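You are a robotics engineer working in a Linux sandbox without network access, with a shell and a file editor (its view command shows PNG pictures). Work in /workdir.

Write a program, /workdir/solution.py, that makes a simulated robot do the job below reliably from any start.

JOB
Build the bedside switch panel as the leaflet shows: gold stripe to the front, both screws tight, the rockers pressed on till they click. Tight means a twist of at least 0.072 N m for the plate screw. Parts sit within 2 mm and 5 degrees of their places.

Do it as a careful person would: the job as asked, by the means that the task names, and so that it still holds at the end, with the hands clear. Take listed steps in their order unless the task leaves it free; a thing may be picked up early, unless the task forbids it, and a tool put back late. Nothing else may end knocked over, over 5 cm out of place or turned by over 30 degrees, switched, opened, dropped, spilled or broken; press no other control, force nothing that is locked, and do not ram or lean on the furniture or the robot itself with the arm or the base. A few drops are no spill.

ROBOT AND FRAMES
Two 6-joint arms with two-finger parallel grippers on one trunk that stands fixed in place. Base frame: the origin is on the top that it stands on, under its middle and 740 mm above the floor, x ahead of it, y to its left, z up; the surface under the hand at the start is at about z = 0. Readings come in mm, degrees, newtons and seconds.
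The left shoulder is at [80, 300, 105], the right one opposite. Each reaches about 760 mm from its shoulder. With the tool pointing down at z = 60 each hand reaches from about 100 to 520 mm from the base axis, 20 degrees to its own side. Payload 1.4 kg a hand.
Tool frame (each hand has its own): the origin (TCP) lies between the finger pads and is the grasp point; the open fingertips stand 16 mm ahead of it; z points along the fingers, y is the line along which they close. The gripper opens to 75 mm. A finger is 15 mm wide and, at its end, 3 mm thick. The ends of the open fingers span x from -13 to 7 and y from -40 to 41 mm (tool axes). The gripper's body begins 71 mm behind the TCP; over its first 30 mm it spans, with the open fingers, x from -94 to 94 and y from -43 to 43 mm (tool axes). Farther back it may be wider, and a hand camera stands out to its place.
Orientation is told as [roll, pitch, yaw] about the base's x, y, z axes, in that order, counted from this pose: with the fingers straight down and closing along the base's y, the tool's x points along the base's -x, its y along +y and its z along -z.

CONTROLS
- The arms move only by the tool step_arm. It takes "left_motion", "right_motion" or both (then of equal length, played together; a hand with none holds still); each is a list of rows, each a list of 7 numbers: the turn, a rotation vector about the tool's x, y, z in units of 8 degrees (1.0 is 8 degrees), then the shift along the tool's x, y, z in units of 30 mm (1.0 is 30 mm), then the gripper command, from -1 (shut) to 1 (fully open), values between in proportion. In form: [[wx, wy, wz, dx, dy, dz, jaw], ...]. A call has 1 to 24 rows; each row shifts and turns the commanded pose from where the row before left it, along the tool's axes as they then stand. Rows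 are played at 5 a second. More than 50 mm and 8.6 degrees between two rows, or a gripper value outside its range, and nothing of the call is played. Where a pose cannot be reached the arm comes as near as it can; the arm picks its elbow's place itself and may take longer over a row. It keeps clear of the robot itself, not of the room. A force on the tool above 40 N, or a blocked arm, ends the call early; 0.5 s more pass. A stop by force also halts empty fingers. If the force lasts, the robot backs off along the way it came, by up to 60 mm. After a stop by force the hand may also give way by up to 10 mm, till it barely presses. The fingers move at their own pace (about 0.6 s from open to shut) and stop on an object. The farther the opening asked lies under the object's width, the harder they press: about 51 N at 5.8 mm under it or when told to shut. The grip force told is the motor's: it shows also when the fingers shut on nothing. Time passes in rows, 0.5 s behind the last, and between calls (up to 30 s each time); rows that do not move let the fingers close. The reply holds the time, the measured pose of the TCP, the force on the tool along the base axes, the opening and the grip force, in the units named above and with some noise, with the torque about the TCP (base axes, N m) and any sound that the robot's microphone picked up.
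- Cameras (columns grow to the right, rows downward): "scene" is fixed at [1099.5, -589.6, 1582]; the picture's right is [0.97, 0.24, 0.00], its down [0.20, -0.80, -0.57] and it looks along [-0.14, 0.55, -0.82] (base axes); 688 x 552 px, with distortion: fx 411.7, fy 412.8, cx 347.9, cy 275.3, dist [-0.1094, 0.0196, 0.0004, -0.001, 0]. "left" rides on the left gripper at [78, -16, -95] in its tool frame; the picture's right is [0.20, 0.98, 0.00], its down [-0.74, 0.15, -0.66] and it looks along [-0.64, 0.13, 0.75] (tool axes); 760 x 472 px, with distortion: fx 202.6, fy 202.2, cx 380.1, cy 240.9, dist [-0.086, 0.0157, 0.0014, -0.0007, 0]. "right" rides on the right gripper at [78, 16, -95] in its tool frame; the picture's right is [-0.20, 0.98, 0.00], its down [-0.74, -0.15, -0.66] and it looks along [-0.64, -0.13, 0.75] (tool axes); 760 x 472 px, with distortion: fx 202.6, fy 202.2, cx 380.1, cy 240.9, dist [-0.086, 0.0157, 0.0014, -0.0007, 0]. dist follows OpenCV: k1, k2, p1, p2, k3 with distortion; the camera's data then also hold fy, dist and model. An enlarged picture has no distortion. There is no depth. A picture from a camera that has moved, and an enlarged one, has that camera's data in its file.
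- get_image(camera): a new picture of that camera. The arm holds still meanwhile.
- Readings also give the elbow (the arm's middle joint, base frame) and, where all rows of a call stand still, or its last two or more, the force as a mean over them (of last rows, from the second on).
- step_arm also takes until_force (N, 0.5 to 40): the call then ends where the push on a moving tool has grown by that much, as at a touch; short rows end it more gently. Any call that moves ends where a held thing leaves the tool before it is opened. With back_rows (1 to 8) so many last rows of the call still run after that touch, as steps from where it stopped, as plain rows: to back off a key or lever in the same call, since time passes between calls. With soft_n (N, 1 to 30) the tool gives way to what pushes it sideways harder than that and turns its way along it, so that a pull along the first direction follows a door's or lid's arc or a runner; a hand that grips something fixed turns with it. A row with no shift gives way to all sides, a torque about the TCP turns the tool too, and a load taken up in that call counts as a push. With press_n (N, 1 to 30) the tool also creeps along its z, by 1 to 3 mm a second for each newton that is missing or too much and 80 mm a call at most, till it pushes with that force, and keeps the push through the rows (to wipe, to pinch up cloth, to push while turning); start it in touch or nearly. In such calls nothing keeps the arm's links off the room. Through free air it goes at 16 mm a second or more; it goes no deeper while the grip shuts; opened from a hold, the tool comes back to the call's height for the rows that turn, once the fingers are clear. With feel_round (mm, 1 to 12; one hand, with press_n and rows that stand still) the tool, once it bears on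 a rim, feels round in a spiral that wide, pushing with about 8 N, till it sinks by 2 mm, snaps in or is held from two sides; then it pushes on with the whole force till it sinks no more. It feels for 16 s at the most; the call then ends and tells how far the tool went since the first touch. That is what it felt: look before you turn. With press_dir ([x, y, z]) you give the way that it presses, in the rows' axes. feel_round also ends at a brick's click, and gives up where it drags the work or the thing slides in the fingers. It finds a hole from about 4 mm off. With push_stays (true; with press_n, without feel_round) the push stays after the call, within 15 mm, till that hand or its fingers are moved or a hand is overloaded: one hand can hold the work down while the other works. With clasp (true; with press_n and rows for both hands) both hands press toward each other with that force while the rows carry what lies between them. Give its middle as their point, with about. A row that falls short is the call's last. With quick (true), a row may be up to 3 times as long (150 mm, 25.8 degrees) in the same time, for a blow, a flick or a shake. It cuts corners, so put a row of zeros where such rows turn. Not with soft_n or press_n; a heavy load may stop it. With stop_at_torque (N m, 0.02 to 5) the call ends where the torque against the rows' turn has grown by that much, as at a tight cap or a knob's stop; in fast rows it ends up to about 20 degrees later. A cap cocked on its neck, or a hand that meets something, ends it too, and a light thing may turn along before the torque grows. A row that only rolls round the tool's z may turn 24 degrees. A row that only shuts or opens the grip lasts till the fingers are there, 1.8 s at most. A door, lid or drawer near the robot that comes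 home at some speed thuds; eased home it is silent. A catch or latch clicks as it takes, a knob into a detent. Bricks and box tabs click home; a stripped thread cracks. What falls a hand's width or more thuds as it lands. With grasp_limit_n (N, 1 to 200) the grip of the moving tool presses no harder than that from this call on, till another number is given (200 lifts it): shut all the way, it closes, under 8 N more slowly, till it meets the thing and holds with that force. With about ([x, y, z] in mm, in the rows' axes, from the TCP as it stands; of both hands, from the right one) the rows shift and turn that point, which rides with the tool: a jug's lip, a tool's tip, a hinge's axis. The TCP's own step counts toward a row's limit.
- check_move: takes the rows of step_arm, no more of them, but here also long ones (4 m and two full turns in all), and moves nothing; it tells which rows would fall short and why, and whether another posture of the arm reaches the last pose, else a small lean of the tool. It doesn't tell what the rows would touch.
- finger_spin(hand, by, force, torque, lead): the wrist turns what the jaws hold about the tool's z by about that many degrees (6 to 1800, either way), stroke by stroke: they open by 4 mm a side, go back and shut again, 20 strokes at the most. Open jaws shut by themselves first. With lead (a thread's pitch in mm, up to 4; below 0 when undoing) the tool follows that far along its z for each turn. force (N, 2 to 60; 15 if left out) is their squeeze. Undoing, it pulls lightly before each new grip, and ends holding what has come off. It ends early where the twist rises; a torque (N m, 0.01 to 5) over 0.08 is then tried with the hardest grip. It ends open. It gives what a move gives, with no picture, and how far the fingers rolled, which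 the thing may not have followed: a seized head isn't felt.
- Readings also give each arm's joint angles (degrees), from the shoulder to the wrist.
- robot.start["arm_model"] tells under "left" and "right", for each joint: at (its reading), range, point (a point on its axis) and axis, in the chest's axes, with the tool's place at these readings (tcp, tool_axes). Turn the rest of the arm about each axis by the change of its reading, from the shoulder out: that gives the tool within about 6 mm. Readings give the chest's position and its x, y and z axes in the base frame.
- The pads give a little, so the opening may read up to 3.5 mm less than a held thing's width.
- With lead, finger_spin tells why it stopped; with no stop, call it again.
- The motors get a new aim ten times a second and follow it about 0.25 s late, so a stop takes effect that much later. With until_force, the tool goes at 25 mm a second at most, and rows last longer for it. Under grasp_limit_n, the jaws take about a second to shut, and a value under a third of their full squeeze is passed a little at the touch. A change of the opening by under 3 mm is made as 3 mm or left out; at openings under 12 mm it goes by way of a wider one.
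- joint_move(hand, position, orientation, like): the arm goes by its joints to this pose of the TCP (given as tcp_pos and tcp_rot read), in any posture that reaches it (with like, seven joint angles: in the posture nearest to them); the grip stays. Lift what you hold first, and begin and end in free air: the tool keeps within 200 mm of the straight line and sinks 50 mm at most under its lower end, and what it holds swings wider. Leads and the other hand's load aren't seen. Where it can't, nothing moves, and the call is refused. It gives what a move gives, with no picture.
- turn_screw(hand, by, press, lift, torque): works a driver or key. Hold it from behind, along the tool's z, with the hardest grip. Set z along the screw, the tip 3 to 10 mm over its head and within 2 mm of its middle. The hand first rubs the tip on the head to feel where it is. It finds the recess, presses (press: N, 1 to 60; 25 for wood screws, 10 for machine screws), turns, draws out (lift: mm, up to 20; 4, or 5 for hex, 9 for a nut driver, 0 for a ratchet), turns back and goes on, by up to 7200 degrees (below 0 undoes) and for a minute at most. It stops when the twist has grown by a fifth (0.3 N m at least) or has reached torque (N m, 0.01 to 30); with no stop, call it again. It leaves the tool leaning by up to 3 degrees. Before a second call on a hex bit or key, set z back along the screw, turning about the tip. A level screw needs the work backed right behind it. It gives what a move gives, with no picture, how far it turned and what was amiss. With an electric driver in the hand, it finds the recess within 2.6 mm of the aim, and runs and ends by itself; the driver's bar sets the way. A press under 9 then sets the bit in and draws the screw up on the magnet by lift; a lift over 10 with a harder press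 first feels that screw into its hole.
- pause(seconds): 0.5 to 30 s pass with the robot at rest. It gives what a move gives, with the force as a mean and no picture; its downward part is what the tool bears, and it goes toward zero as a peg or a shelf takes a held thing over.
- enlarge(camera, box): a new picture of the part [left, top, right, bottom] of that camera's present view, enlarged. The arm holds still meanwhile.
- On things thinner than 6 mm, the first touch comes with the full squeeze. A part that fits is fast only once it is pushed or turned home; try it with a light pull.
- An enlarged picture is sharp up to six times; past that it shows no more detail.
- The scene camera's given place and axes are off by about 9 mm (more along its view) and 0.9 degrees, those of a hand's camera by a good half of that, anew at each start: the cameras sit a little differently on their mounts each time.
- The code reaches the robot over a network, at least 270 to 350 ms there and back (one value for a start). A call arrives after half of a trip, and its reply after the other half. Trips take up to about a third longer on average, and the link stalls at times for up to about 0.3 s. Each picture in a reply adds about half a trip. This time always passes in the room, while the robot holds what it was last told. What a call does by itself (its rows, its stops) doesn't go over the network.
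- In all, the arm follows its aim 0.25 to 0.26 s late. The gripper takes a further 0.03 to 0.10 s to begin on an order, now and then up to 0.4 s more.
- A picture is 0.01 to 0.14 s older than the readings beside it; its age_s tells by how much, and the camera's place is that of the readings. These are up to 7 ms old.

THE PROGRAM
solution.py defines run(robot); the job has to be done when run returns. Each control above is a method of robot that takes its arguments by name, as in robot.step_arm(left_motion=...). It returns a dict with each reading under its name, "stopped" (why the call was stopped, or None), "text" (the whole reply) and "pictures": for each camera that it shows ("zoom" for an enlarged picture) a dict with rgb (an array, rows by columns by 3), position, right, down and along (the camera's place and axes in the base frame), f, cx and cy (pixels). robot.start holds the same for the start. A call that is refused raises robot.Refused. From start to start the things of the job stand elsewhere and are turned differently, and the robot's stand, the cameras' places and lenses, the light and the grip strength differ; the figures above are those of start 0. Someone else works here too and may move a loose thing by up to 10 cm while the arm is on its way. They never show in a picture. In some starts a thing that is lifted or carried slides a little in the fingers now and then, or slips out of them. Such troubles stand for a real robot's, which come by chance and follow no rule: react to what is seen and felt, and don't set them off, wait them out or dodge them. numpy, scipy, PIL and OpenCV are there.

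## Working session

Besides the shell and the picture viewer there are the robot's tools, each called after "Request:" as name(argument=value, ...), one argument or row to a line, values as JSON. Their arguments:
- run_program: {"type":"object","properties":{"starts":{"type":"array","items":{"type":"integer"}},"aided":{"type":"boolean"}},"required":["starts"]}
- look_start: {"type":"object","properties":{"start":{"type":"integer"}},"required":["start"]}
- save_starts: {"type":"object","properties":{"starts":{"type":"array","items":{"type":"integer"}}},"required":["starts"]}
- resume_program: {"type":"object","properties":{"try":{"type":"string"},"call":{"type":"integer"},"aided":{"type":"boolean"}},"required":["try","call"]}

Start 0 reads:
time_s: 0.0
left_tcp_pos: [396.5, 293.4, 113.2]
left_tcp_rot: [-0.8, 0.8, 0.3]
left_wrist_force: [-1.3, 0.5, -0.3]
left_torque: [0.01, -0.02, 0.0]
left_width: 75.0
left_grasp_force: 0.1
left_joint angles: [0.6, 25.1, 0.0, 76.7, 79.0, 89.2, 0.9]
left_elbow: [192.0, 298.8, 343.8]
right_tcp_pos: [399.2, -292.4, 121.7]
right_tcp_rot: [0.9, 0.8, -0.4]
right_wrist_force: [-0.1, 0.2, 0.7]
right_torque: [-0.02, -0.01, 0.06]
right_width: 75.0
right_grasp_force: 0.0
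right_joint angles: [0.7, 25.8, 0.0, 73.7, 81.3, 89.1, 1.1]
right_elbow: [195.0, -297.9, 343.3]
chest position: [0.1, 0.0, 105.0]
chest axes: [[1.0, 0.0, 0.0], [0.0, 1.0, 0.0], [0.0, 0.0, 1.0]]
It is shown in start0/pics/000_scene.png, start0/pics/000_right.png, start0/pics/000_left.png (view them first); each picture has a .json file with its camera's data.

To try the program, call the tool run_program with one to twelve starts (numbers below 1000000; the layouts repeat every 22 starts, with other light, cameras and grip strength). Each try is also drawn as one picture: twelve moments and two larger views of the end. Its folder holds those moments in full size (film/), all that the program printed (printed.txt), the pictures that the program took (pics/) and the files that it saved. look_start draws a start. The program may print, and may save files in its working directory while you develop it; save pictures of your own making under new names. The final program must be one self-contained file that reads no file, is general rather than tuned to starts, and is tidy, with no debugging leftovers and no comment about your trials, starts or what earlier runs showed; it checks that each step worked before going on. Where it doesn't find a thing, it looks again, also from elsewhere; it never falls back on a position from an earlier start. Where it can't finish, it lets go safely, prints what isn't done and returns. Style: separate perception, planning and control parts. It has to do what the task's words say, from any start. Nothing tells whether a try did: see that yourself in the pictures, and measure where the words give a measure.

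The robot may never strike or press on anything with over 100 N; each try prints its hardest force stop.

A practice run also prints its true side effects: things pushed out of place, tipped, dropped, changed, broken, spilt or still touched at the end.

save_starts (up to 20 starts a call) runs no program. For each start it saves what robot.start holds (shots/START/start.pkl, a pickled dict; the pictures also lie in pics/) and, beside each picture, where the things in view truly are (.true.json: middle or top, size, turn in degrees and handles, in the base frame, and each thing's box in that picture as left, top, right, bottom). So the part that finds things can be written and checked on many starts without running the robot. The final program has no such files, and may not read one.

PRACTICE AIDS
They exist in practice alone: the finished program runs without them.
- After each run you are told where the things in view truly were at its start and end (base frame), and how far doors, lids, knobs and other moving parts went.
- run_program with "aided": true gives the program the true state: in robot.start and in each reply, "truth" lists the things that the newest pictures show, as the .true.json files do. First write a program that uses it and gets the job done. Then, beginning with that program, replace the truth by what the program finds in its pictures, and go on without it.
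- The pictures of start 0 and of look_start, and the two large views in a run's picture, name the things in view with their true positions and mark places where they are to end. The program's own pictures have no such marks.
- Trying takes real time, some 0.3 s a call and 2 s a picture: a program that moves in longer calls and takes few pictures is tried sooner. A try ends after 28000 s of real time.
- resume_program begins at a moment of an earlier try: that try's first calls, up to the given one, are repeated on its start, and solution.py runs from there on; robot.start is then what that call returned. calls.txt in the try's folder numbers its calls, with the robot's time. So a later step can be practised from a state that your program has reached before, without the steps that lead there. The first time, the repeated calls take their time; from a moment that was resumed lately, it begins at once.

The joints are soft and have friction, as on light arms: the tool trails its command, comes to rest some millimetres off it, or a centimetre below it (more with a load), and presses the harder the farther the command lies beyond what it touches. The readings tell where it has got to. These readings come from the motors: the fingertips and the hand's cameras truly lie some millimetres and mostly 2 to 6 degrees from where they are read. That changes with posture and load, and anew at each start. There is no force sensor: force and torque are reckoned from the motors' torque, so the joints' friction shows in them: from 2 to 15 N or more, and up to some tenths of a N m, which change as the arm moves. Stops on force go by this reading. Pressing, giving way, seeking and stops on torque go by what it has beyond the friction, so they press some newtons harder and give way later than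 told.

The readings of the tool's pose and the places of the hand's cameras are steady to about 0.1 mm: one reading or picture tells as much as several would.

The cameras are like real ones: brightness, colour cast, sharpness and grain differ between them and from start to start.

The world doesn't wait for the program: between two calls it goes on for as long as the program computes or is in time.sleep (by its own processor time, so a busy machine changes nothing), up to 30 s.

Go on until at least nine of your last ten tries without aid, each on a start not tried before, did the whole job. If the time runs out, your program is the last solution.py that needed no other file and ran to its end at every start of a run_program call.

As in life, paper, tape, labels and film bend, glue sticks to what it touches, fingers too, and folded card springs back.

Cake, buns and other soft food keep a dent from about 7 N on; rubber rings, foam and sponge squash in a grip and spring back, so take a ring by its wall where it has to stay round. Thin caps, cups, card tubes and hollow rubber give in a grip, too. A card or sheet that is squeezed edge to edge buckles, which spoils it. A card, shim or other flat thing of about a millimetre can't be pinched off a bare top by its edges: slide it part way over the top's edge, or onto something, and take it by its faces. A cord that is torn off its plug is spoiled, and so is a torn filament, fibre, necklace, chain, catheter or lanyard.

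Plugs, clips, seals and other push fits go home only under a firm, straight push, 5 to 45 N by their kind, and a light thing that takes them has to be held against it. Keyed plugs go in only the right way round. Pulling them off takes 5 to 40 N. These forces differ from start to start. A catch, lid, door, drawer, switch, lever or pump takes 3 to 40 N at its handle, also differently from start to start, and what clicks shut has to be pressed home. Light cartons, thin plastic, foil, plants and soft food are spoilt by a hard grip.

```bash
cd /workdir; ls -laR . | head -50; cat start0/pics/*.json; nproc; free -g; python3 -V; pip list 2>/dev/null
```

```text
.:
total 16
drwxr-xr-x  4 agent agent 4096 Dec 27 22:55 .
drwxr-xr-x 22 root  root  4096 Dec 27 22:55 ..
drwxr-xr-x  2 agent agent 4096 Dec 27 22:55 pics
drwxr-xr-x  3 agent agent 4096 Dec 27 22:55 start0

./pics:
total 8
drwxr-xr-x 2 agent agent 4096 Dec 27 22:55 .
drwxr-xr-x 4 agent agent 4096 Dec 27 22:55 ..

./start0:
total 12
drwxr-xr-x 3 agent agent 4096 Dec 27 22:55 .
drwxr-xr-x 4 agent agent 4096 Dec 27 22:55 ..
drwxr-xr-x 2 agent agent 4096 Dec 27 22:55 pics

./start0/pics:
total 1480
drwxr-xr-x 2 agent agent   4096 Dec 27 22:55 .
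drwxr-xr-x 3 agent agent   4096 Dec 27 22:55 ..
-rw-r--r-- 1 agent agent    274 Jan  1  1970 000_left.json
-rw-r--r-- 1 agent agent 448484 Jan  1  1970 000_left.png
-rw-r--r-- 1 agent agent    271 Jan  1  1970 000_right.json
-rw-r--r-- 1 agent agent 486497 Jan  1  1970 000_right.png
-rw-r--r-- 1 agent agent    273 Jan  1  1970 000_scene.json
-rw-r--r-- 1 agent agent 555437 Jan  1  1970 000_scene.png
{"position": [319.5, 277.9, 208.4], "right": [-0.2067, 0.9784, -0.0123], "down": [0.7471, 0.1659, 0.6437], "along": [0.6317, 0.1238, -0.7652], "f": 202.6, "cx": 380.1, "cy": 240.9, "fy": 202.2, "dist": [-0.086, 0.0157, 0.0014, -0.0007, 0], "model": "radial", "age_s": 0.043}{"position": [323.2, -277.2, 217.1], "right": [0.2114, 0.9773, 0.012], "down": [0.746, -0.1693, 0.644], "along": [0.6314, -0.1272, -0.765], "f": 202.6, "cx": 380.1, "cy": 240.9, "fy": 202.2, "dist": [-0.086, 0.0157, 0.0014, -0.0007, 0], "model": "radial", "age_s": 0.023}{"position": [1099.5, -589.6, 1582.0], "right": [0.9696, 0.2448, 0.0], "down": [0.2007, -0.7952, -0.5721], "along": [-0.14, 0.5547, -0.8201], "f": 411.7, "cx": 347.9, "cy": 275.3, "fy": 412.8, "dist": [-0.1094, 0.0196, 0.0004, -0.001, 0], "model": "radial", "age_s": 0.055}2
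               total        used        free      shared  buff/cache   available
Mem:               3           0           3           0           0           3
Swap:              0           0           0
Python 3.13.15
```

View /workdir/start0/pics/000_scene.png

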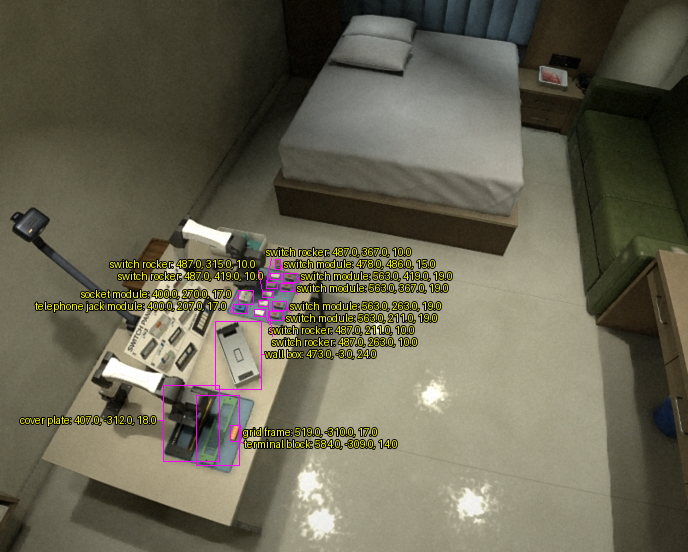

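View /workdir/start0/pics/000_right.png

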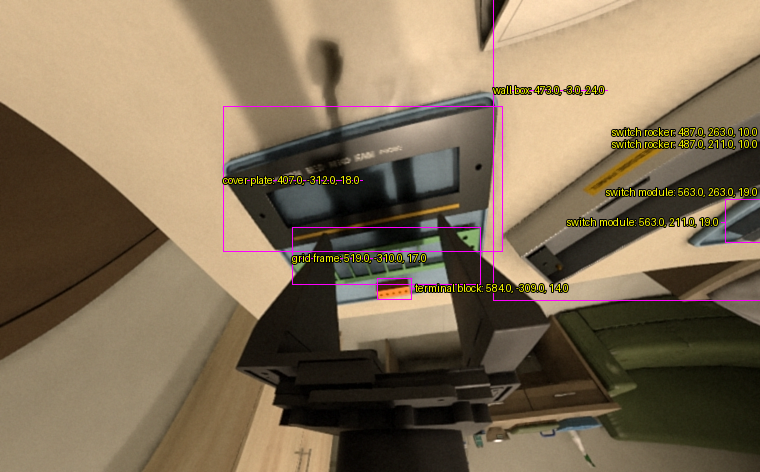

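View /workdir/start0/pics/000_left.png

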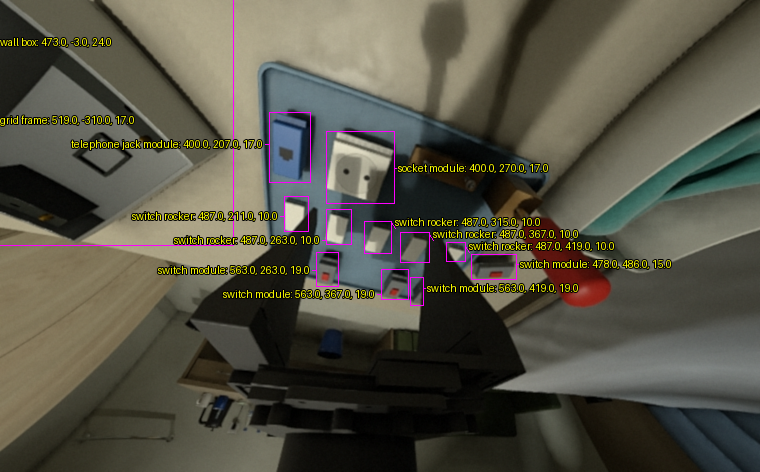

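Request:
save_starts(
  starts=[0,1,2,3,4,5,6,7,8,9,10,11,12,13,14,15,16,17,18,19],
)

```text
shots/0: start.pkl, pics/000_scene.true.json, pics/000_right.true.json, pics/000_left.true.json
shots/1: start.pkl, pics/000_scene.true.json, pics/000_right.true.json, pics/000_left.true.json
shots/2: start.pkl, pics/000_scene.true.json, pics/000_right.true.json, pics/000_left.true.json
shots/3: start.pkl, pics/000_scene.true.json, pics/000_right.true.json, pics/000_left.true.json
shots/4: start.pkl, pics/000_scene.true.json, pics/000_right.true.json, pics/000_left.true.json
shots/5: start.pkl, pics/000_scene.true.json, pics/000_right.true.json, pics/000_left.true.json
shots/6: start.pkl, pics/000_scene.true.json, pics/000_right.true.json, pics/000_left.true.json
shots/7: start.pkl, pics/000_scene.true.json, pics/000_right.true.json, pics/000_left.true.json
shots/8: start.pkl, pics/000_scene.true.json, pics/000_right.true.json, pics/000_left.true.json
shots/9: start.pkl, pics/000_scene.true.json, pics/000_right.true.json, pics/000_left.true.json
start 10: the simulator could not run this start; take another
shots/11: start.pkl, pics/000_scene.true.json, pics/000_right.true.json, pics/000_left.true.json
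shots/12: start.pkl, pics/000_scene.true.json, pics/000_right.true.json, pics/000_left.true.json
shots/13: start.pkl, pics/000_scene.true.json, pics/000_right.true.json, pics/000_left.true.json
shots/14: start.pkl, pics/000_scene.true.json, pics/000_right.true.json, pics/000_left.true.json
shots/15: start.pkl, pics/000_scene.true.json, pics/000_right.true.json, pics/000_left.true.json
shots/16: start.pkl, pics/000_scene.true.json, pics/000_right.true.json, pics/000_left.true.json
shots/17: start.pkl, pics/000_scene.true.json, pics/000_right.true.json, pics/000_left.true.json
shots/18: start.pkl, pics/000_scene.true.json, pics/000_right.true.json, pics/000_left.true.json
shots/19: start.pkl, pics/000_scene.true.json, pics/000_right.true.json, pics/000_left.true.json
```

Request:
look_start(
  start=1,
)

```text
time_s: 0.0
left_tcp_pos: [398.5, 292.9, 114.0]
left_tcp_rot: [-0.9, 0.5, 0.3]
left_wrist_force: [-0.5, 1.0, -0.6]
left_torque: [-0.02, 0.0, -0.03]
left_width: 75.0
left_grasp_force: 0.0
left_joint angles: [0.6, 25.2, 0.0, 76.4, 78.9, 89.1, 1.0]
left_elbow: [192.0, 299.0, 344.0]
right_tcp_pos: [398.3, -293.0, 122.2]
right_tcp_rot: [0.8, 0.8, -0.4]
right_wrist_force: [0.9, -0.1, 0.3]
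right_torque: [-0.02, 0.02, -0.01]
right_width: 75.0
right_grasp_force: 0.0
right_joint angles: [0.6, 25.6, 0.0, 73.8, 81.4, 89.2, 1.1]
right_elbow: [194.1, -298.1, 343.0]
chest position: [0.0, -0.1, 104.9]
chest axes: [[1.0, 0.0, 0.0], [0.0, 1.0, 0.0], [0.0, 0.0, 1.0]]
pictures: runs/002_start1/pics/000_scene.png, runs/002_start1/pics/000_right.png, runs/002_start1/pics/000_left.png
```

```bash
cd /workdir; ls -R shots/0; for c in scene left right; do echo $c; cat shots/0/pics/000_$c.true.json; echo; done; python3 -c "
import pickle
d=pickle.load(open('shots/0/start.pkl','rb'))
for k,v in d.items():
    if k=='pictures':
        for c,p in v.items(): print(c,{a:(b.shape if hasattr(b,'shape') else b) for a,b in p.items()})
    else: print(k,repr(v))
"; python3 -c "
import numpy,scipy,cv2,PIL;print(numpy.__version__,scipy.__version__,cv2.__version__,PIL.__version__)
import matplotlib"
```

```text
shots/0:
pics
start.pkl

shots/0/pics:
000_left.json
000_left.png
000_left.true.json
000_right.json
000_right.png
000_right.true.json
000_scene.json
000_scene.png
000_scene.true.json
scene
{"time_s": 0.0, "things": [{"name": "wall box", "centre": [473.0, -3.0, 24.0], "size": [269.0, 105.0, 47.0], "yaw": -49.0, "tilt": 0, "foot_top_z": [0.0, 47.0], "box": [215, 321, 261, 389]}, {"name": "grid frame", "centre": [519.0, -310.0, 17.0], "size": [256.0, 60.0, 5.0], "yaw": 91.0, "tilt": 0, "foot_top_z": [14.0, 19.0], "box": [196, 395, 239, 465]}, {"name": "switch module", "centre": [563.0, 211.0, 19.0], "size": [24.0, 56.0, 30.0], "yaw": 90.0, "tilt": 0, "foot_top_z": [4.0, 35.0], "box": [268, 311, 282, 320]}, {"name": "switch module", "centre": [563.0, 263.0, 19.0], "size": [24.0, 56.0, 30.0], "yaw": 90.0, "tilt": 0, "foot_top_z": [4.0, 35.0], "box": [272, 301, 286, 310]}, {"name": "cover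 plate", "centre": [407.0, -312.0, 18.0], "size": [269.0, 105.0, 8.0], "yaw": 91.0, "tilt": 0, "foot_top_z": [14.0, 22.0], "box": [163, 385, 219, 461]}, {"name": "switch module", "centre": [478.0, 486.0, 15.0], "size": [24.0, 56.0, 30.0], "yaw": -157.0, "tilt": 0, "foot_top_z": [0.0, 31.0], "box": [275, 259, 280, 269]}, {"name": "switch module", "centre": [563.0, 367.0, 19.0], "size": [24.0, 56.0, 30.0], "yaw": 90.0, "tilt": 0, "foot_top_z": [4.0, 35.0], "box": [280, 283, 293, 291]}, {"name": "switch module", "centre": [563.0, 419.0, 19.0], "size": [24.0, 56.0, 30.0], "yaw": 90.0, "tilt": 0, "foot_top_z": [4.0, 35.0], "box": [283, 273, 297, 282]}, {"name": "terminal block", "centre": [584.0, -309.0, 14.0], "size": [52.0, 20.0, 20.0], "yaw": 91.0, "tilt": 0, "foot_top_z": [4.0, 24.0], "box": [230, 425, 240, 441]}, {"name": "telephone jack module", "centre": [400.0, 207.0, 17.0], "size": [24.0, 56.0, 26.0], "yaw": 90.0, "tilt": 0, "foot_top_z": [4.0, 31.0], "box": [233, 304, 247, 313]}, {"name": "socket module", "centre": [400.0, 270.0, 17.0], "size": [49.0, 56.0, 26.0], "yaw": 90.0, "tilt": 0, "foot_top_z": [4.0, 31.0], "box": [238, 290, 253, 304]}, {"name": "switch rocker", "centre": [487.0, 211.0, 10.0], "size": [22.0, 44.0, 11.0], "yaw": 90.0, "tilt": 0, "foot_top_z": [4.0, 15.0], "box": [254, 309, 265, 316]}, {"name": "switch rocker", "centre": [487.0, 419.0, 10.0], "size": [22.0, 44.0, 11.0], "yaw": 90.0, "tilt": 0, "foot_top_z": [4.0, 15.0], "box": [270, 273, 280, 279]}, {"name": "switch rocker", "centre": [487.0, 263.0, 10.0], "size": [22.0, 44.0, 11.0], "yaw": 90.0, "tilt": 0, "foot_top_z": [4.0, 15.0], "box": [258, 300, 268, 306]}, {"name": "switch rocker", "centre": [487.0, 315.0, 10.0], "size": [22.0, 44.0, 11.0], "yaw": 90.0, "tilt": 0, "foot_top_z": [4.0, 15.0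], "box": [262, 291, 273, 297]}, {"name": "switch rocker", "centre": [487.0, 367.0, 10.0], "size": [22.0, 44.0, 11.0], "yaw": 90.0, "tilt": 0, "foot_top_z": [4.0, 15.0], "box": [266, 282, 277, 288]}]}
left
{"time_s": 0.0, "things": [{"name": "wall box", "centre": [473.0, -3.0, 24.0], "size": [269.0, 105.0, 47.0], "yaw": -49.0, "tilt": 0, "foot_top_z": [0.0, 47.0], "box": [-348, -163, 233, 245]}, {"name": "grid frame", "centre": [519.0, -310.0, 17.0], "size": [256.0, 60.0, 5.0], "yaw": 91.0, "tilt": 0, "foot_top_z": [14.0, 19.0], "box": [-287, 88, -180, 147]}, {"name": "switch module", "centre": [563.0, 211.0, 19.0], "size": [24.0, 56.0, 30.0], "yaw": 90.0, "tilt": 0, "foot_top_z": [4.0, 35.0]}, {"name": "switch module", "centre": [563.0, 263.0, 19.0], "size": [24.0, 56.0, 30.0], "yaw": 90.0, "tilt": 0, "foot_top_z": [4.0, 35.0], "box": [316, 252, 338, 286]}, {"name": "cover plate", "centre": [407.0, -312.0, 18.0], "size": [269.0, 105.0, 8.0], "yaw": 91.0, "tilt": 0, "foot_top_z": [14.0, 22.0]}, {"name": "switch module", "centre": [478.0, 486.0, 15.0], "size": [24.0, 56.0, 30.0], "yaw": -157.0, "tilt": 0, "foot_top_z": [0.0, 31.0], "box": [471, 254, 516, 279]}, {"name": "switch module", "centre": [563.0, 367.0, 19.0], "size": [24.0, 56.0, 30.0], "yaw": 90.0, "tilt": 0, "foot_top_z": [4.0, 35.0], "box": [381, 269, 408, 299]}, {"name": "switch module", "centre": [563.0, 419.0, 19.0], "size": [24.0, 56.0, 30.0], "yaw": 90.0, "tilt": 0, "foot_top_z": [4.0, 35.0], "box": [410, 277, 423, 305]}, {"name": "terminal block", "centre": [584.0, -309.0, 14.0], "size": [52.0, 20.0, 20.0], "yaw": 91.0, "tilt": 0, "foot_top_z": [4.0, 24.0]}, {"name": "telephone jack module", "centre": [400.0, 207.0, 17.0], "size": [24.0, 56.0, 26.0], "yaw": 90.0, "tilt": 0, "foot_top_z": [4.0, 31.0], "box":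 [269, 112, 310, 182]}, {"name": "socket module", "centre": [400.0, 270.0, 17.0], "size": [49.0, 56.0, 26.0], "yaw": 90.0, "tilt": 0, "foot_top_z": [4.0, 31.0], "box": [326, 131, 394, 203]}, {"name": "switch rocker", "centre": [487.0, 211.0, 10.0], "size": [22.0, 44.0, 11.0], "yaw": 90.0, "tilt": 0, "foot_top_z": [4.0, 15.0], "box": [284, 196, 308, 231]}, {"name": "switch rocker", "centre": [487.0, 419.0, 10.0], "size": [22.0, 44.0, 11.0], "yaw": 90.0, "tilt": 0, "foot_top_z": [4.0, 15.0], "box": [446, 242, 465, 261]}, {"name": "switch rocker", "centre": [487.0, 263.0, 10.0], "size": [22.0, 44.0, 11.0], "yaw": 90.0, "tilt": 0, "foot_top_z": [4.0, 15.0], "box": [326, 209, 351, 244]}, {"name": "switch rocker", "centre": [487.0, 315.0, 10.0], "size": [22.0, 44.0, 11.0], "yaw": 90.0, "tilt": 0, "foot_top_z": [4.0, 15.0], "box": [364, 221, 391, 253]}, {"name": "switch rocker", "centre": [487.0, 367.0, 10.0], "size": [22.0, 44.0, 11.0], "yaw": 90.0, "tilt": 0, "foot_top_z": [4.0, 15.0], "box": [400, 232, 429, 262]}]}
right
{"time_s": 0.0, "things": [{"name": "wall box", "centre": [473.0, -3.0, 24.0], "size": [269.0, 105.0, 47.0], "yaw": -49.0, "tilt": 0, "foot_top_z": [0.0, 47.0], "box": [493, -124, 1150, 300]}, {"name": "grid frame", "centre": [519.0, -310.0, 17.0], "size": [256.0, 60.0, 5.0], "yaw": 91.0, "tilt": 0, "foot_top_z": [14.0, 19.0], "box": [292, 227, 480, 284]}, {"name": "switch module", "centre": [563.0, 211.0, 19.0], "size": [24.0, 56.0, 30.0], "yaw": 90.0, "tilt": 0, "foot_top_z": [4.0, 35.0], "box": [725, 199, 868, 242]}, {"name": "switch module", "centre": [563.0, 263.0, 19.0], "size": [24.0, 56.0, 30.0], "yaw": 90.0, "tilt": 0, "foot_top_z": [4.0, 35.0], "box": [803, 181, 1017, 236]}, {"name": "cover plate", "centre": [407.0, -312.0, 18.0], "size": [269.0, 105.0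, 8.0], "yaw": 91.0, "tilt": 0, "foot_top_z": [14.0, 22.0], "box": [223, 106, 502, 251]}, {"name": "switch module", "centre": [478.0, 486.0, 15.0], "size": [24.0, 56.0, 30.0], "yaw": -157.0, "tilt": 0, "foot_top_z": [0.0, 31.0]}, {"name": "switch module", "centre": [563.0, 367.0, 19.0], "size": [24.0, 56.0, 30.0], "yaw": 90.0, "tilt": 0, "foot_top_z": [4.0, 35.0]}, {"name": "switch module", "centre": [563.0, 419.0, 19.0], "size": [24.0, 56.0, 30.0], "yaw": 90.0, "tilt": 0, "foot_top_z": [4.0, 35.0]}, {"name": "terminal block", "centre": [584.0, -309.0, 14.0], "size": [52.0, 20.0, 20.0], "yaw": 91.0, "tilt": 0, "foot_top_z": [4.0, 24.0], "box": [377, 278, 411, 299]}, {"name": "telephone jack module", "centre": [400.0, 207.0, 17.0], "size": [24.0, 56.0, 26.0], "yaw": 90.0, "tilt": 0, "foot_top_z": [4.0, 31.0]}, {"name": "socket module", "centre": [400.0, 270.0, 17.0], "size": [49.0, 56.0, 26.0], "yaw": 90.0, "tilt": 0, "foot_top_z": [4.0, 31.0]}, {"name": "switch rocker", "centre": [487.0, 211.0, 10.0], "size": [22.0, 44.0, 11.0], "yaw": 90.0, "tilt": 0, "foot_top_z": [4.0, 15.0], "box": [811, 104, 1035, 182]}, {"name": "switch rocker", "centre": [487.0, 419.0, 10.0], "size": [22.0, 44.0, 11.0], "yaw": 90.0, "tilt": 0, "foot_top_z": [4.0, 15.0]}, {"name": "switch rocker", "centre": [487.0, 263.0, 10.0], "size": [22.0, 44.0, 11.0], "yaw": 90.0, "tilt": 0, "foot_top_z": [4.0, 15.0], "box": [934, 123, 1030, 163]}, {"name": "switch rocker", "centre": [487.0, 315.0, 10.0], "size": [22.0, 44.0, 11.0], "yaw": 90.0, "tilt": 0, "foot_top_z": [4.0, 15.0]}, {"name": "switch rocker", "centre": [487.0, 367.0, 10.0], "size": [22.0, 44.0, 11.0], "yaw": 90.0, "tilt": 0, "foot_top_z": [4.0, 15.0]}]}
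stopped None
text 'time_s: 0.0\nleft_tcp_pos: [396.5, 293.4, 113.2]\nleft_tcp_rot: [-0.8, 0.8, 0.3]\nleft_wrist_force: [-1.3, 0.5, -0.3]\nleft_torque: [0.01, -0.02, 0.0]\nleft_width: 75.0\nleft_grasp_force: 0.1\nleft_joint angles: [0.6, 25.1, 0.0, 76.7, 79.0, 89.2, 0.9]\nleft_elbow: [192.0, 298.8, 343.8]\nright_tcp_pos: [399.2, -292.4, 121.7]\nright_tcp_rot: [0.9, 0.8, -0.4]\nright_wrist_force: [-0.1, 0.2, 0.7]\nright_torque: [-0.02, -0.01, 0.06]\nright_width: 75.0\nright_grasp_force: 0.0\nright_joint angles: [0.7, 25.8, 0.0, 73.7, 81.3, 89.1, 1.1]\nright_elbow: [195.0, -297.9, 343.3]\nchest position: [0.1, 0.0, 105.0]\nchest axes: [[1.0, 0.0, 0.0], [0.0, 1.0, 0.0], [0.0, 0.0, 1.0]]'
time_s 0.0
left_tcp_pos [396.5, 293.4, 113.2]
left_tcp_rot [-0.8, 0.8, 0.3]
left_wrist_force [-1.3, 0.5, -0.3]
left_torque [0.01, -0.02, 0.0]
left_width 75.0
left_grasp_force 0.1
left_joint angles [0.6, 25.1, 0.0, 76.7, 79.0, 89.2, 0.9]
left_elbow [192.0, 298.8, 343.8]
right_tcp_pos [399.2, -292.4, 121.7]
right_tcp_rot [0.9, 0.8, -0.4]
right_wrist_force [-0.1, 0.2, 0.7]
right_torque [-0.02, -0.01, 0.06]
right_width 75.0
right_grasp_force 0.0
right_joint angles [0.7, 25.8, 0.0, 73.7, 81.3, 89.1, 1.1]
right_elbow [195.0, -297.9, 343.3]
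chest position [0.1, 0.0, 105.0]
chest axes [[1.0, 0.0, 0.0], [0.0, 1.0, 0.0], [0.0, 0.0, 1.0]]
scene {'position': (3,), 'right': (3,), 'down': (3,), 'along': (3,), 'f': 411.7, 'cx': 347.9, 'cy': 275.3, 'fy': 412.8, 'dist': (5,), 'model': 'radial', 'age_s': 0.055, 'rgb': (552, 688, 3)}
right {'position': (3,), 'right': (3,), 'down': (3,), 'along': (3,), 'f': 202.6, 'cx': 380.1, 'cy': 240.9, 'fy': 202.2, 'dist': (5,), 'model': 'radial', 'age_s': 0.023, 'rgb': (472, 760, 3)}
left {'position': (3,), 'right': (3,), 'down': (3,), 'along': (3,), 'f': 202.6, 'cx': 380.1, 'cy': 240.9, 'fy': 202.2, 'dist': (5,), 'model': 'radial', 'age_s': 0.043, 'rgb': (472, 760, 3)}
arm_model {'left': {'at': [0.61, 25.05, 0.01, 76.74, 79.01, 89.16, 0.87], 'range': [[-148.0, 173.0], [-88.0, 118.0], [0.0, 0.0], [2.0, 175.0], [-88.0, 88.0], [2.0, 178.0], [-118.0, 118.0]], 'point': [[60.0, 300.0, -40.9], [80.0, 299.8, 0.0], [80.0, 299.8, 0.0], [191.8, 298.6, 239.2], [443.9, 295.9, 247.9], [482.3, 295.5, 173.3], [442.3, 295.4, 138.6]], 'axis': [[0.0, 0.0, -1.0], [0.0107, 0.9999, 0.0], [0.0, 0.0, 0.0], [0.0107, 0.9999, 0.0], [0.0107, 0.9999, 0.0], [0.9998, -0.0107, -0.014], [0.0141, 0.0146, 0.9998]], 'slides': [False, False, False, False, False, False, False], 'tcp': [396.5, 293.3, 8.2], 'tool_axes': [[-0.9999, -0.0045, 0.0142], [-0.0047, 0.9999, -0.0145], [-0.0141, -0.0146, -0.9998]]}, 'right': {'at': [0.67, 25.8, 0.0, 73.72, 81.25, 89.05, 1.1], 'range': [[-148.0, 173.0], [-88.0, 118.0], [0.0, 0.0], [2.0, 175.0], [-88.0, 88.0], [2.0, 178.0], [-118.0, 118.0]], 'point': [[60.0, -300.0, -40.9], [80.0, -299.7, 0.0], [80.0, -299.7, 0.0], [194.9, -298.4, 237.7], [446.4, -295.5, 256.4], [484.9, -295.1, 181.9], [444.9, -294.9, 147.1]], 'axis': [[0.0, 0.0, 1.0], [-0.0116, 0.9999, 0.0], [0.0, 0.0, 0.0], [-0.0116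, 0.9999, 0.0], [-0.0116, 0.9999, 0.0], [-0.9998, -0.0116, 0.0134], [-0.0136, 0.0164, -0.9998]], 'slides': [False, False, False, False, False, False, False], 'tcp': [399.2, -292.5, 16.7], 'tool_axes': [[-0.9999, 0.0075, 0.0137], [0.0077, 0.9998, 0.0163], [-0.0136, 0.0164, -0.9998]]}}
2.3.5 1.16.1 4.12.0 12.3.0Traceback (most recent call last):
  File "<string>", line 3, in <module>
    import matplotlib
ModuleNotFoundError: No module named 'matplotlib'
```

View /workdir/runs/002_start1/pics/000_scene.png

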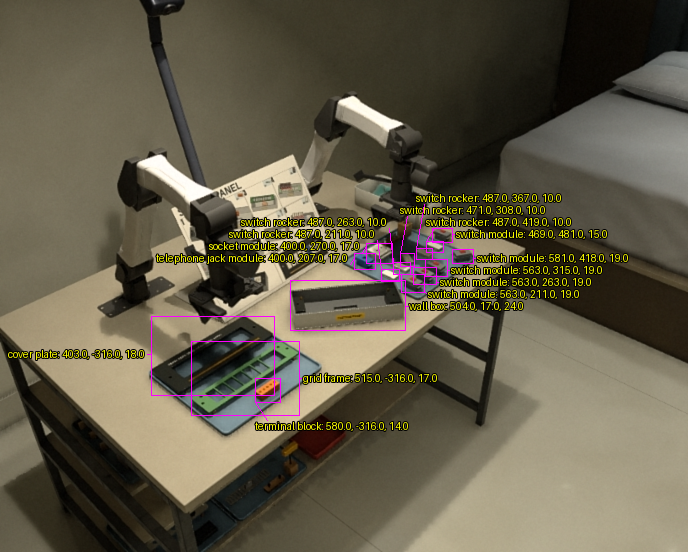

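```bash
cd /workdir; mkdir -p tmp; cat > montage.py <<'E'
import sys,cv2,numpy as np
def montage(ims,cols,w=None):
    if w: ims=[cv2.resize(i,(w,int(i.shape[0]*w/i.shape[1])),interpolation=cv2.INTER_AREA if w<i.shape[1] else cv2.INTER_CUBIC) for i in ims]
    H=max(i.shape[0] for i in ims);W=max(i.shape[1] for i in ims)
    rows=(len(ims)+cols-1)//cols
    out=np.zeros((rows*H,cols*W,3),np.uint8)
    for k,i in enumerate(ims):
        out[k//cols*H:k//cols*H+i.shape[0],k%cols*W:k%cols*W+i.shape[1]]=i
    return out
if __name__=='__main__':
    out,cols,w=sys.argv[1],int(sys.argv[2]),int(sys.argv[3])
    ims=[]
    for f in sys.argv[4:]:
        i=cv2.imread(f); cv2.putText(i,f[-34:],(5,18),0,0.55,(0,255,255),1); ims.append(i)
    cv2.imwrite(out,montage(ims,cols,w or None))
E
python3 montage.py tmp/m1.png 3 660 shots/{0,1,2,3,4,5,6,7,8}/pics/000_scene.png
python3 montage.py tmp/m2.png 3 660 shots/{9,11,12,13,14,15,16,17,18}/pics/000_scene.png
python3 - <<'E'
import json,pickle,glob
for s in [0,1,2,3,4,5,6,7,8,9,11,12,13,14,15,16,17,18,19]:
    d=pickle.load(open(f'shots/{s}/start.pkl','rb'))
    p=d['pictures']['scene']
    print(s,p['position'],p['along'],p['f'],p['rgb'].shape,d['pictures']['left']['f'],d['pictures']['left']['rgb'].shape)
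    t=json.load(open(f'shots/{s}/pics/000_scene.true.json'))
    print('   ',[(x['name'][:6]+x['name'][-3:],[int(v) for v in x['centre']],int(x['yaw'])) for x in t['things'] if 'switch' not in x['name']])
E
```

```text
0 [1099.5 -589.6 1582. ] [-0.14    0.5547 -0.8201] 411.7 (552, 688, 3) 202.6 (472, 760, 3)
    [('wall bbox', [473, -3, 24], -49), ('grid fame', [519, -310, 17], 91), ('cover ate', [407, -312, 18], 91), ('terminock', [584, -309, 14], 91), ('telephule', [400, 207, 17], 90), ('socketule', [400, 270, 17], 90)]
1 [1382.8 -972.9  971. ] [-0.5681  0.624  -0.5366] 655.8 (552, 688, 3) 202.6 (472, 760, 3)
    [('wall bbox', [504, 17, 24], 52), ('grid fame', [515, -316, 17], 90), ('cover ate', [403, -316, 18], 90), ('terminock', [580, -316, 14], 90), ('telephule', [400, 207, 17], 90), ('socketule', [400, 270, 17], 90)]
2 [1465.1 -742.7 1444.3] [-0.3329  0.6002 -0.7273] 424.2 (552, 688, 3) 202.6 (472, 760, 3)
    [('wall bbox', [475, 24, 24], 21), ('grid fame', [512, -336, 17], 88), ('cover ate', [400, -332, 18], 88), ('terminock', [577, -338, 14], 88), ('telephule', [399, 208, 17], 91), ('socketule', [399, 271, 17], 91)]
3 [ 1902.4 -1093.8  1402.8] [-0.4277  0.6868 -0.5878] 476.5 (552, 688, 3) 202.6 (472, 760, 3)
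    [('wall bbox', [487, -8, 24], 146), ('grid fame', [504, -301, 17], 92), ('cover ate', [392, -304, 18], 92), ('terminock', [569, -299, 14], 92), ('telephule', [400, 207, 17], 90), ('socketule', [400, 270, 17], 90)]
4 [2385.8 -863.7  783.8] [-0.6696  0.669  -0.3226] 381.7 (552, 688, 3) 202.6 (472, 760, 3)
    [('wall bbox', [520, -21, 24], 46), ('grid fame', [508, -320, 17], 94), ('cover ate', [397, -327, 18], 94), ('terminock', [573, -316, 14], 94), ('telephule', [400, 207, 17], 90), ('socketule', [400, 270, 17], 90)]
5 [ 2456.1 -1143.   1016.3] [-0.5605  0.7327 -0.386 ] 495.8 (552, 688, 3) 202.6 (472, 760, 3)
    [('wall bbox', [498, 24, 24], -7), ('grid fame', [517, -328, 17], 90), ('cover ate', [405, -328, 18], 90), ('terminock', [582, -328, 14], 90), ('telephule', [400, 207, 17], 90), ('socketule', [400, 270, 17], 90)]
6 [1606.4 -729.2 1391.4] [-0.3884  0.6064 -0.6939] 409.3 (552, 688, 3) 202.6 (472, 760, 3)
    [('wall bbox', [477, -7, 24], -161), ('grid fame', [508, -304, 17], 89), ('cover ate', [396, -303, 18], 89), ('terminock', [573, -305, 14], 89), ('telephule', [400, 207, 17], 90), ('socketule', [400, 270, 17], 90)]
7 [ 2533.7 -1183.    890.2] [-0.6165  0.7175 -0.3242] 458.9 (552, 688, 3) 202.6 (472, 760, 3)
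    [('wall bbox', [500, -11, 24], 16), ('grid fame', [510, -354, 17], 87), ('cover ate', [398, -347, 18], 87), ('terminock', [574, -358, 14], 87), ('telephule', [400, 157, 17], 90), ('socketule', [400, 220, 17], 90)]
8 [2858.  -532.1  910.8] [-0.7582  0.5612 -0.3318] 384.4 (552, 688, 3) 202.6 (472, 760, 3)
    [('wall bbox', [498, -27, 24], -7), ('grid fame', [508, -298, 17], 95), ('cover ate', [396, -307, 18], 95), ('terminock', [572, -292, 14], 95), ('telephule', [400, 207, 17], 90), ('socketule', [400, 270, 17], 90)]
9 [1925.3 -738.3 1303.9] [-0.4955  0.6064 -0.6219] 390.9 (552, 688, 3) 202.6 (472, 760, 3)
    [('wall bbox', [472, 78, 24], -168), ('grid fame', [521, -296, 17], 94), ('cover ate', [409, -305, 18], 94), ('terminock', [586, -291, 14], 94), ('telephule', [400, 207, 17], 90), ('socketule', [400, 270, 17], 90)]
11 [2911.1 -953.3  838.7] [-0.7088  0.6498 -0.2745] 439.4 (552, 688, 3) 202.6 (472, 760, 3)
    [('wall bbox', [492, 5, 24], 91), ('grid fame', [513, -298, 17], 87), ('cover ate', [401, -292, 18], 87), ('terminock', [578, -301, 14], 87), ('telephule', [400, 207, 17], 90), ('socketule', [400, 270, 17], 90)]
12 [2771.9 -150.  1527.2] [-0.6501  0.4639 -0.6017] 345.0 (552, 688, 3) 202.6 (472, 760, 3)
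    [('wall bbox', [511, 18, 24], 96), ('grid fame', [519, -303, 17], 81), ('cover ate', [408, -286, 18], 81), ('terminock', [583, -313, 14], 81), ('telephule', [400, 207, 17], 90), ('socketule', [400, 270, 17], 90)]
13 [2940.  -136.7 1393.1] [-0.7066  0.474  -0.5253] 346.3 (552, 688, 3) 202.6 (472, 760, 3)
    [('wall bbox', [478, -42, 24], 161), ('grid fame', [518, -301, 17], 90), ('cover ate', [406, -302, 18], 90), ('terminock', [583, -301, 14], 90), ('telephule', [400, 207, 17], 90), ('socketule', [400, 270, 17], 90), ('plate rew', [375, 372, 17], 90)]
14 [1060.6 -626.1 1537.2] [-0.135   0.566  -0.8133] 407.5 (552, 688, 3) 202.6 (472, 760, 3)
    [('wall bbox', [475, -9, 24], 162), ('grid fame', [512, -326, 17], 83), ('cover ate', [400, -313, 18], 83), ('terminock', [576, -333, 14], 83), ('telephule', [400, 207, 17], 90), ('socketule', [400, 270, 17], 90)]
15 [ 2262.3 -1136.5  1132. ] [-0.5161  0.7264 -0.4538] 488.8 (552, 688, 3) 202.6 (472, 760, 3)
    [('wall bbox', [505, -3, 24], 22), ('grid fame', [515, -306, 17], 83), ('cover ate', [404, -292, 18], 83), ('terminock', [580, -314, 14], 83), ('telephule', [400, 207, 17], 90), ('socketule', [400, 270, 17], 90)]
16 [2877.1 -698.1  529.4] [-0.7779  0.6065 -0.1642] 381.2 (552, 688, 3) 202.6 (472, 760, 3)
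    [('wall bbox', [487, -14, 24], 32), ('grid fame', [512, -328, 17], 96), ('cover ate', [401, -340, 18], 96), ('terminock', [577, -321, 14], 96), ('telephule', [400, 207, 17], 90), ('socketule', [400, 270, 17], 90)]
17 [2558.6 -821.9 1533.5] [-0.5818  0.5769 -0.5733] 443.2 (552, 688, 3) 202.6 (472, 760, 3)
    [('wall bbox', [510, -17, 24], 18), ('grid fame', [521, -339, 17], 87), ('cover ate', [409, -333, 18], 87), ('terminock', [586, -342, 14], 87), ('telephule', [400, 157, 17], 90), ('socketule', [400, 220, 17], 90)]
18 [2291.6 -947.5  574.9] [-0.6615  0.7147 -0.2272] 384.3 (552, 688, 3) 202.6 (472, 760, 3)
    [('wall bbox', [487, 13, 24], 47), ('grid fame', [511, -316, 17], 84), ('cover ate', [399, -306, 18], 84), ('terminock', [576, -323, 14], 84), ('telephule', [400, 207, 17], 90), ('socketule', [400, 270, 17], 90)]
19 [1237.4 -850.6 1222. ] [-0.4698  0.5508 -0.6898] 655.8 (552, 688, 3) 202.6 (472, 760, 3)
    [('wall bbox', [499, -36, 24], 155), ('grid fame', [509, -301, 17], 92), ('cover ate', [397, -305, 18], 92), ('terminock', [574, -299, 14], 92), ('telephule', [400, 207, 17], 90), ('socketule', [400, 270, 17], 90)]
```

View /workdir/tmp/m1.png

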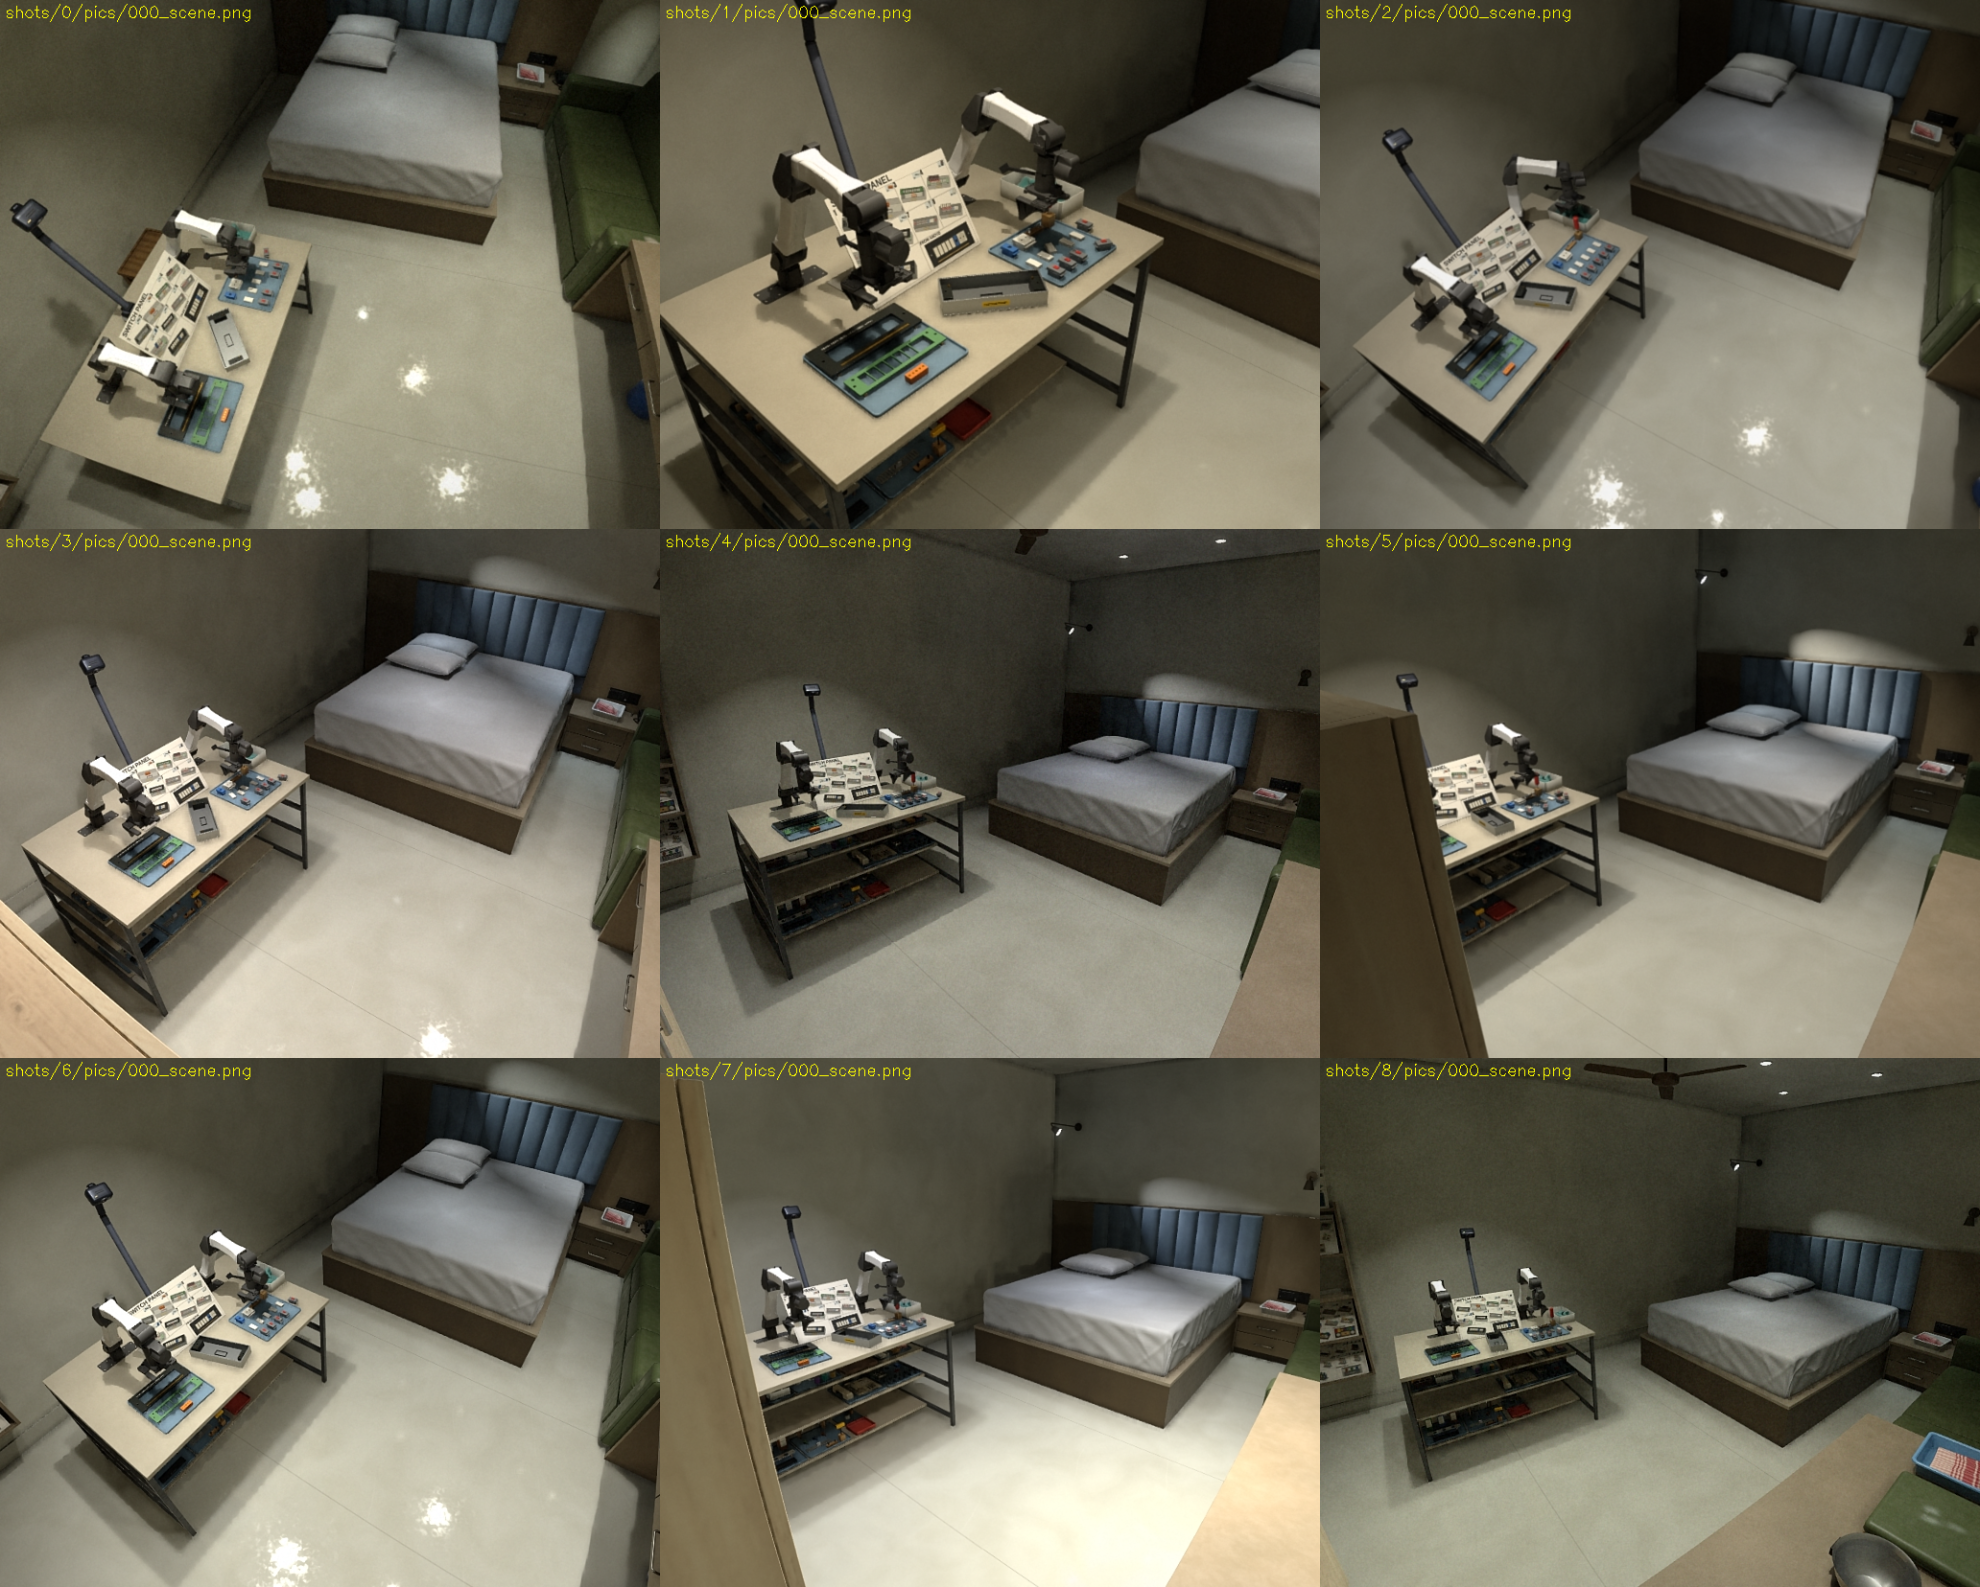

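```bash
cd /workdir; cat > solution.py <<'E'
import numpy as np
def run(robot):
    r=robot.step_arm(right_motion=[[0,0,0,0,-1.2,-0.8,1]]*5,left_motion=[[0,0,0,0,0,-0.8,1]]*5)
    print(r['text'])
    for box in ([170,150,330,310],[200,150,310,240],[200,220,320,310],[280,265,410,345],[340,200,480,310],[145,310,325,440],[345,160,455,250]):
        r=robot.enlarge(camera='scene',box=box)
        print(r['text'],{k:(v.shape if k=='rgb' else v) for k,v in r['pictures']['zoom'].items()})
    r=robot.get_image(camera='left')
    print(r.keys(),r['text'])
    r=robot.get_image(camera='right')
E
```

```text
(no output)
```

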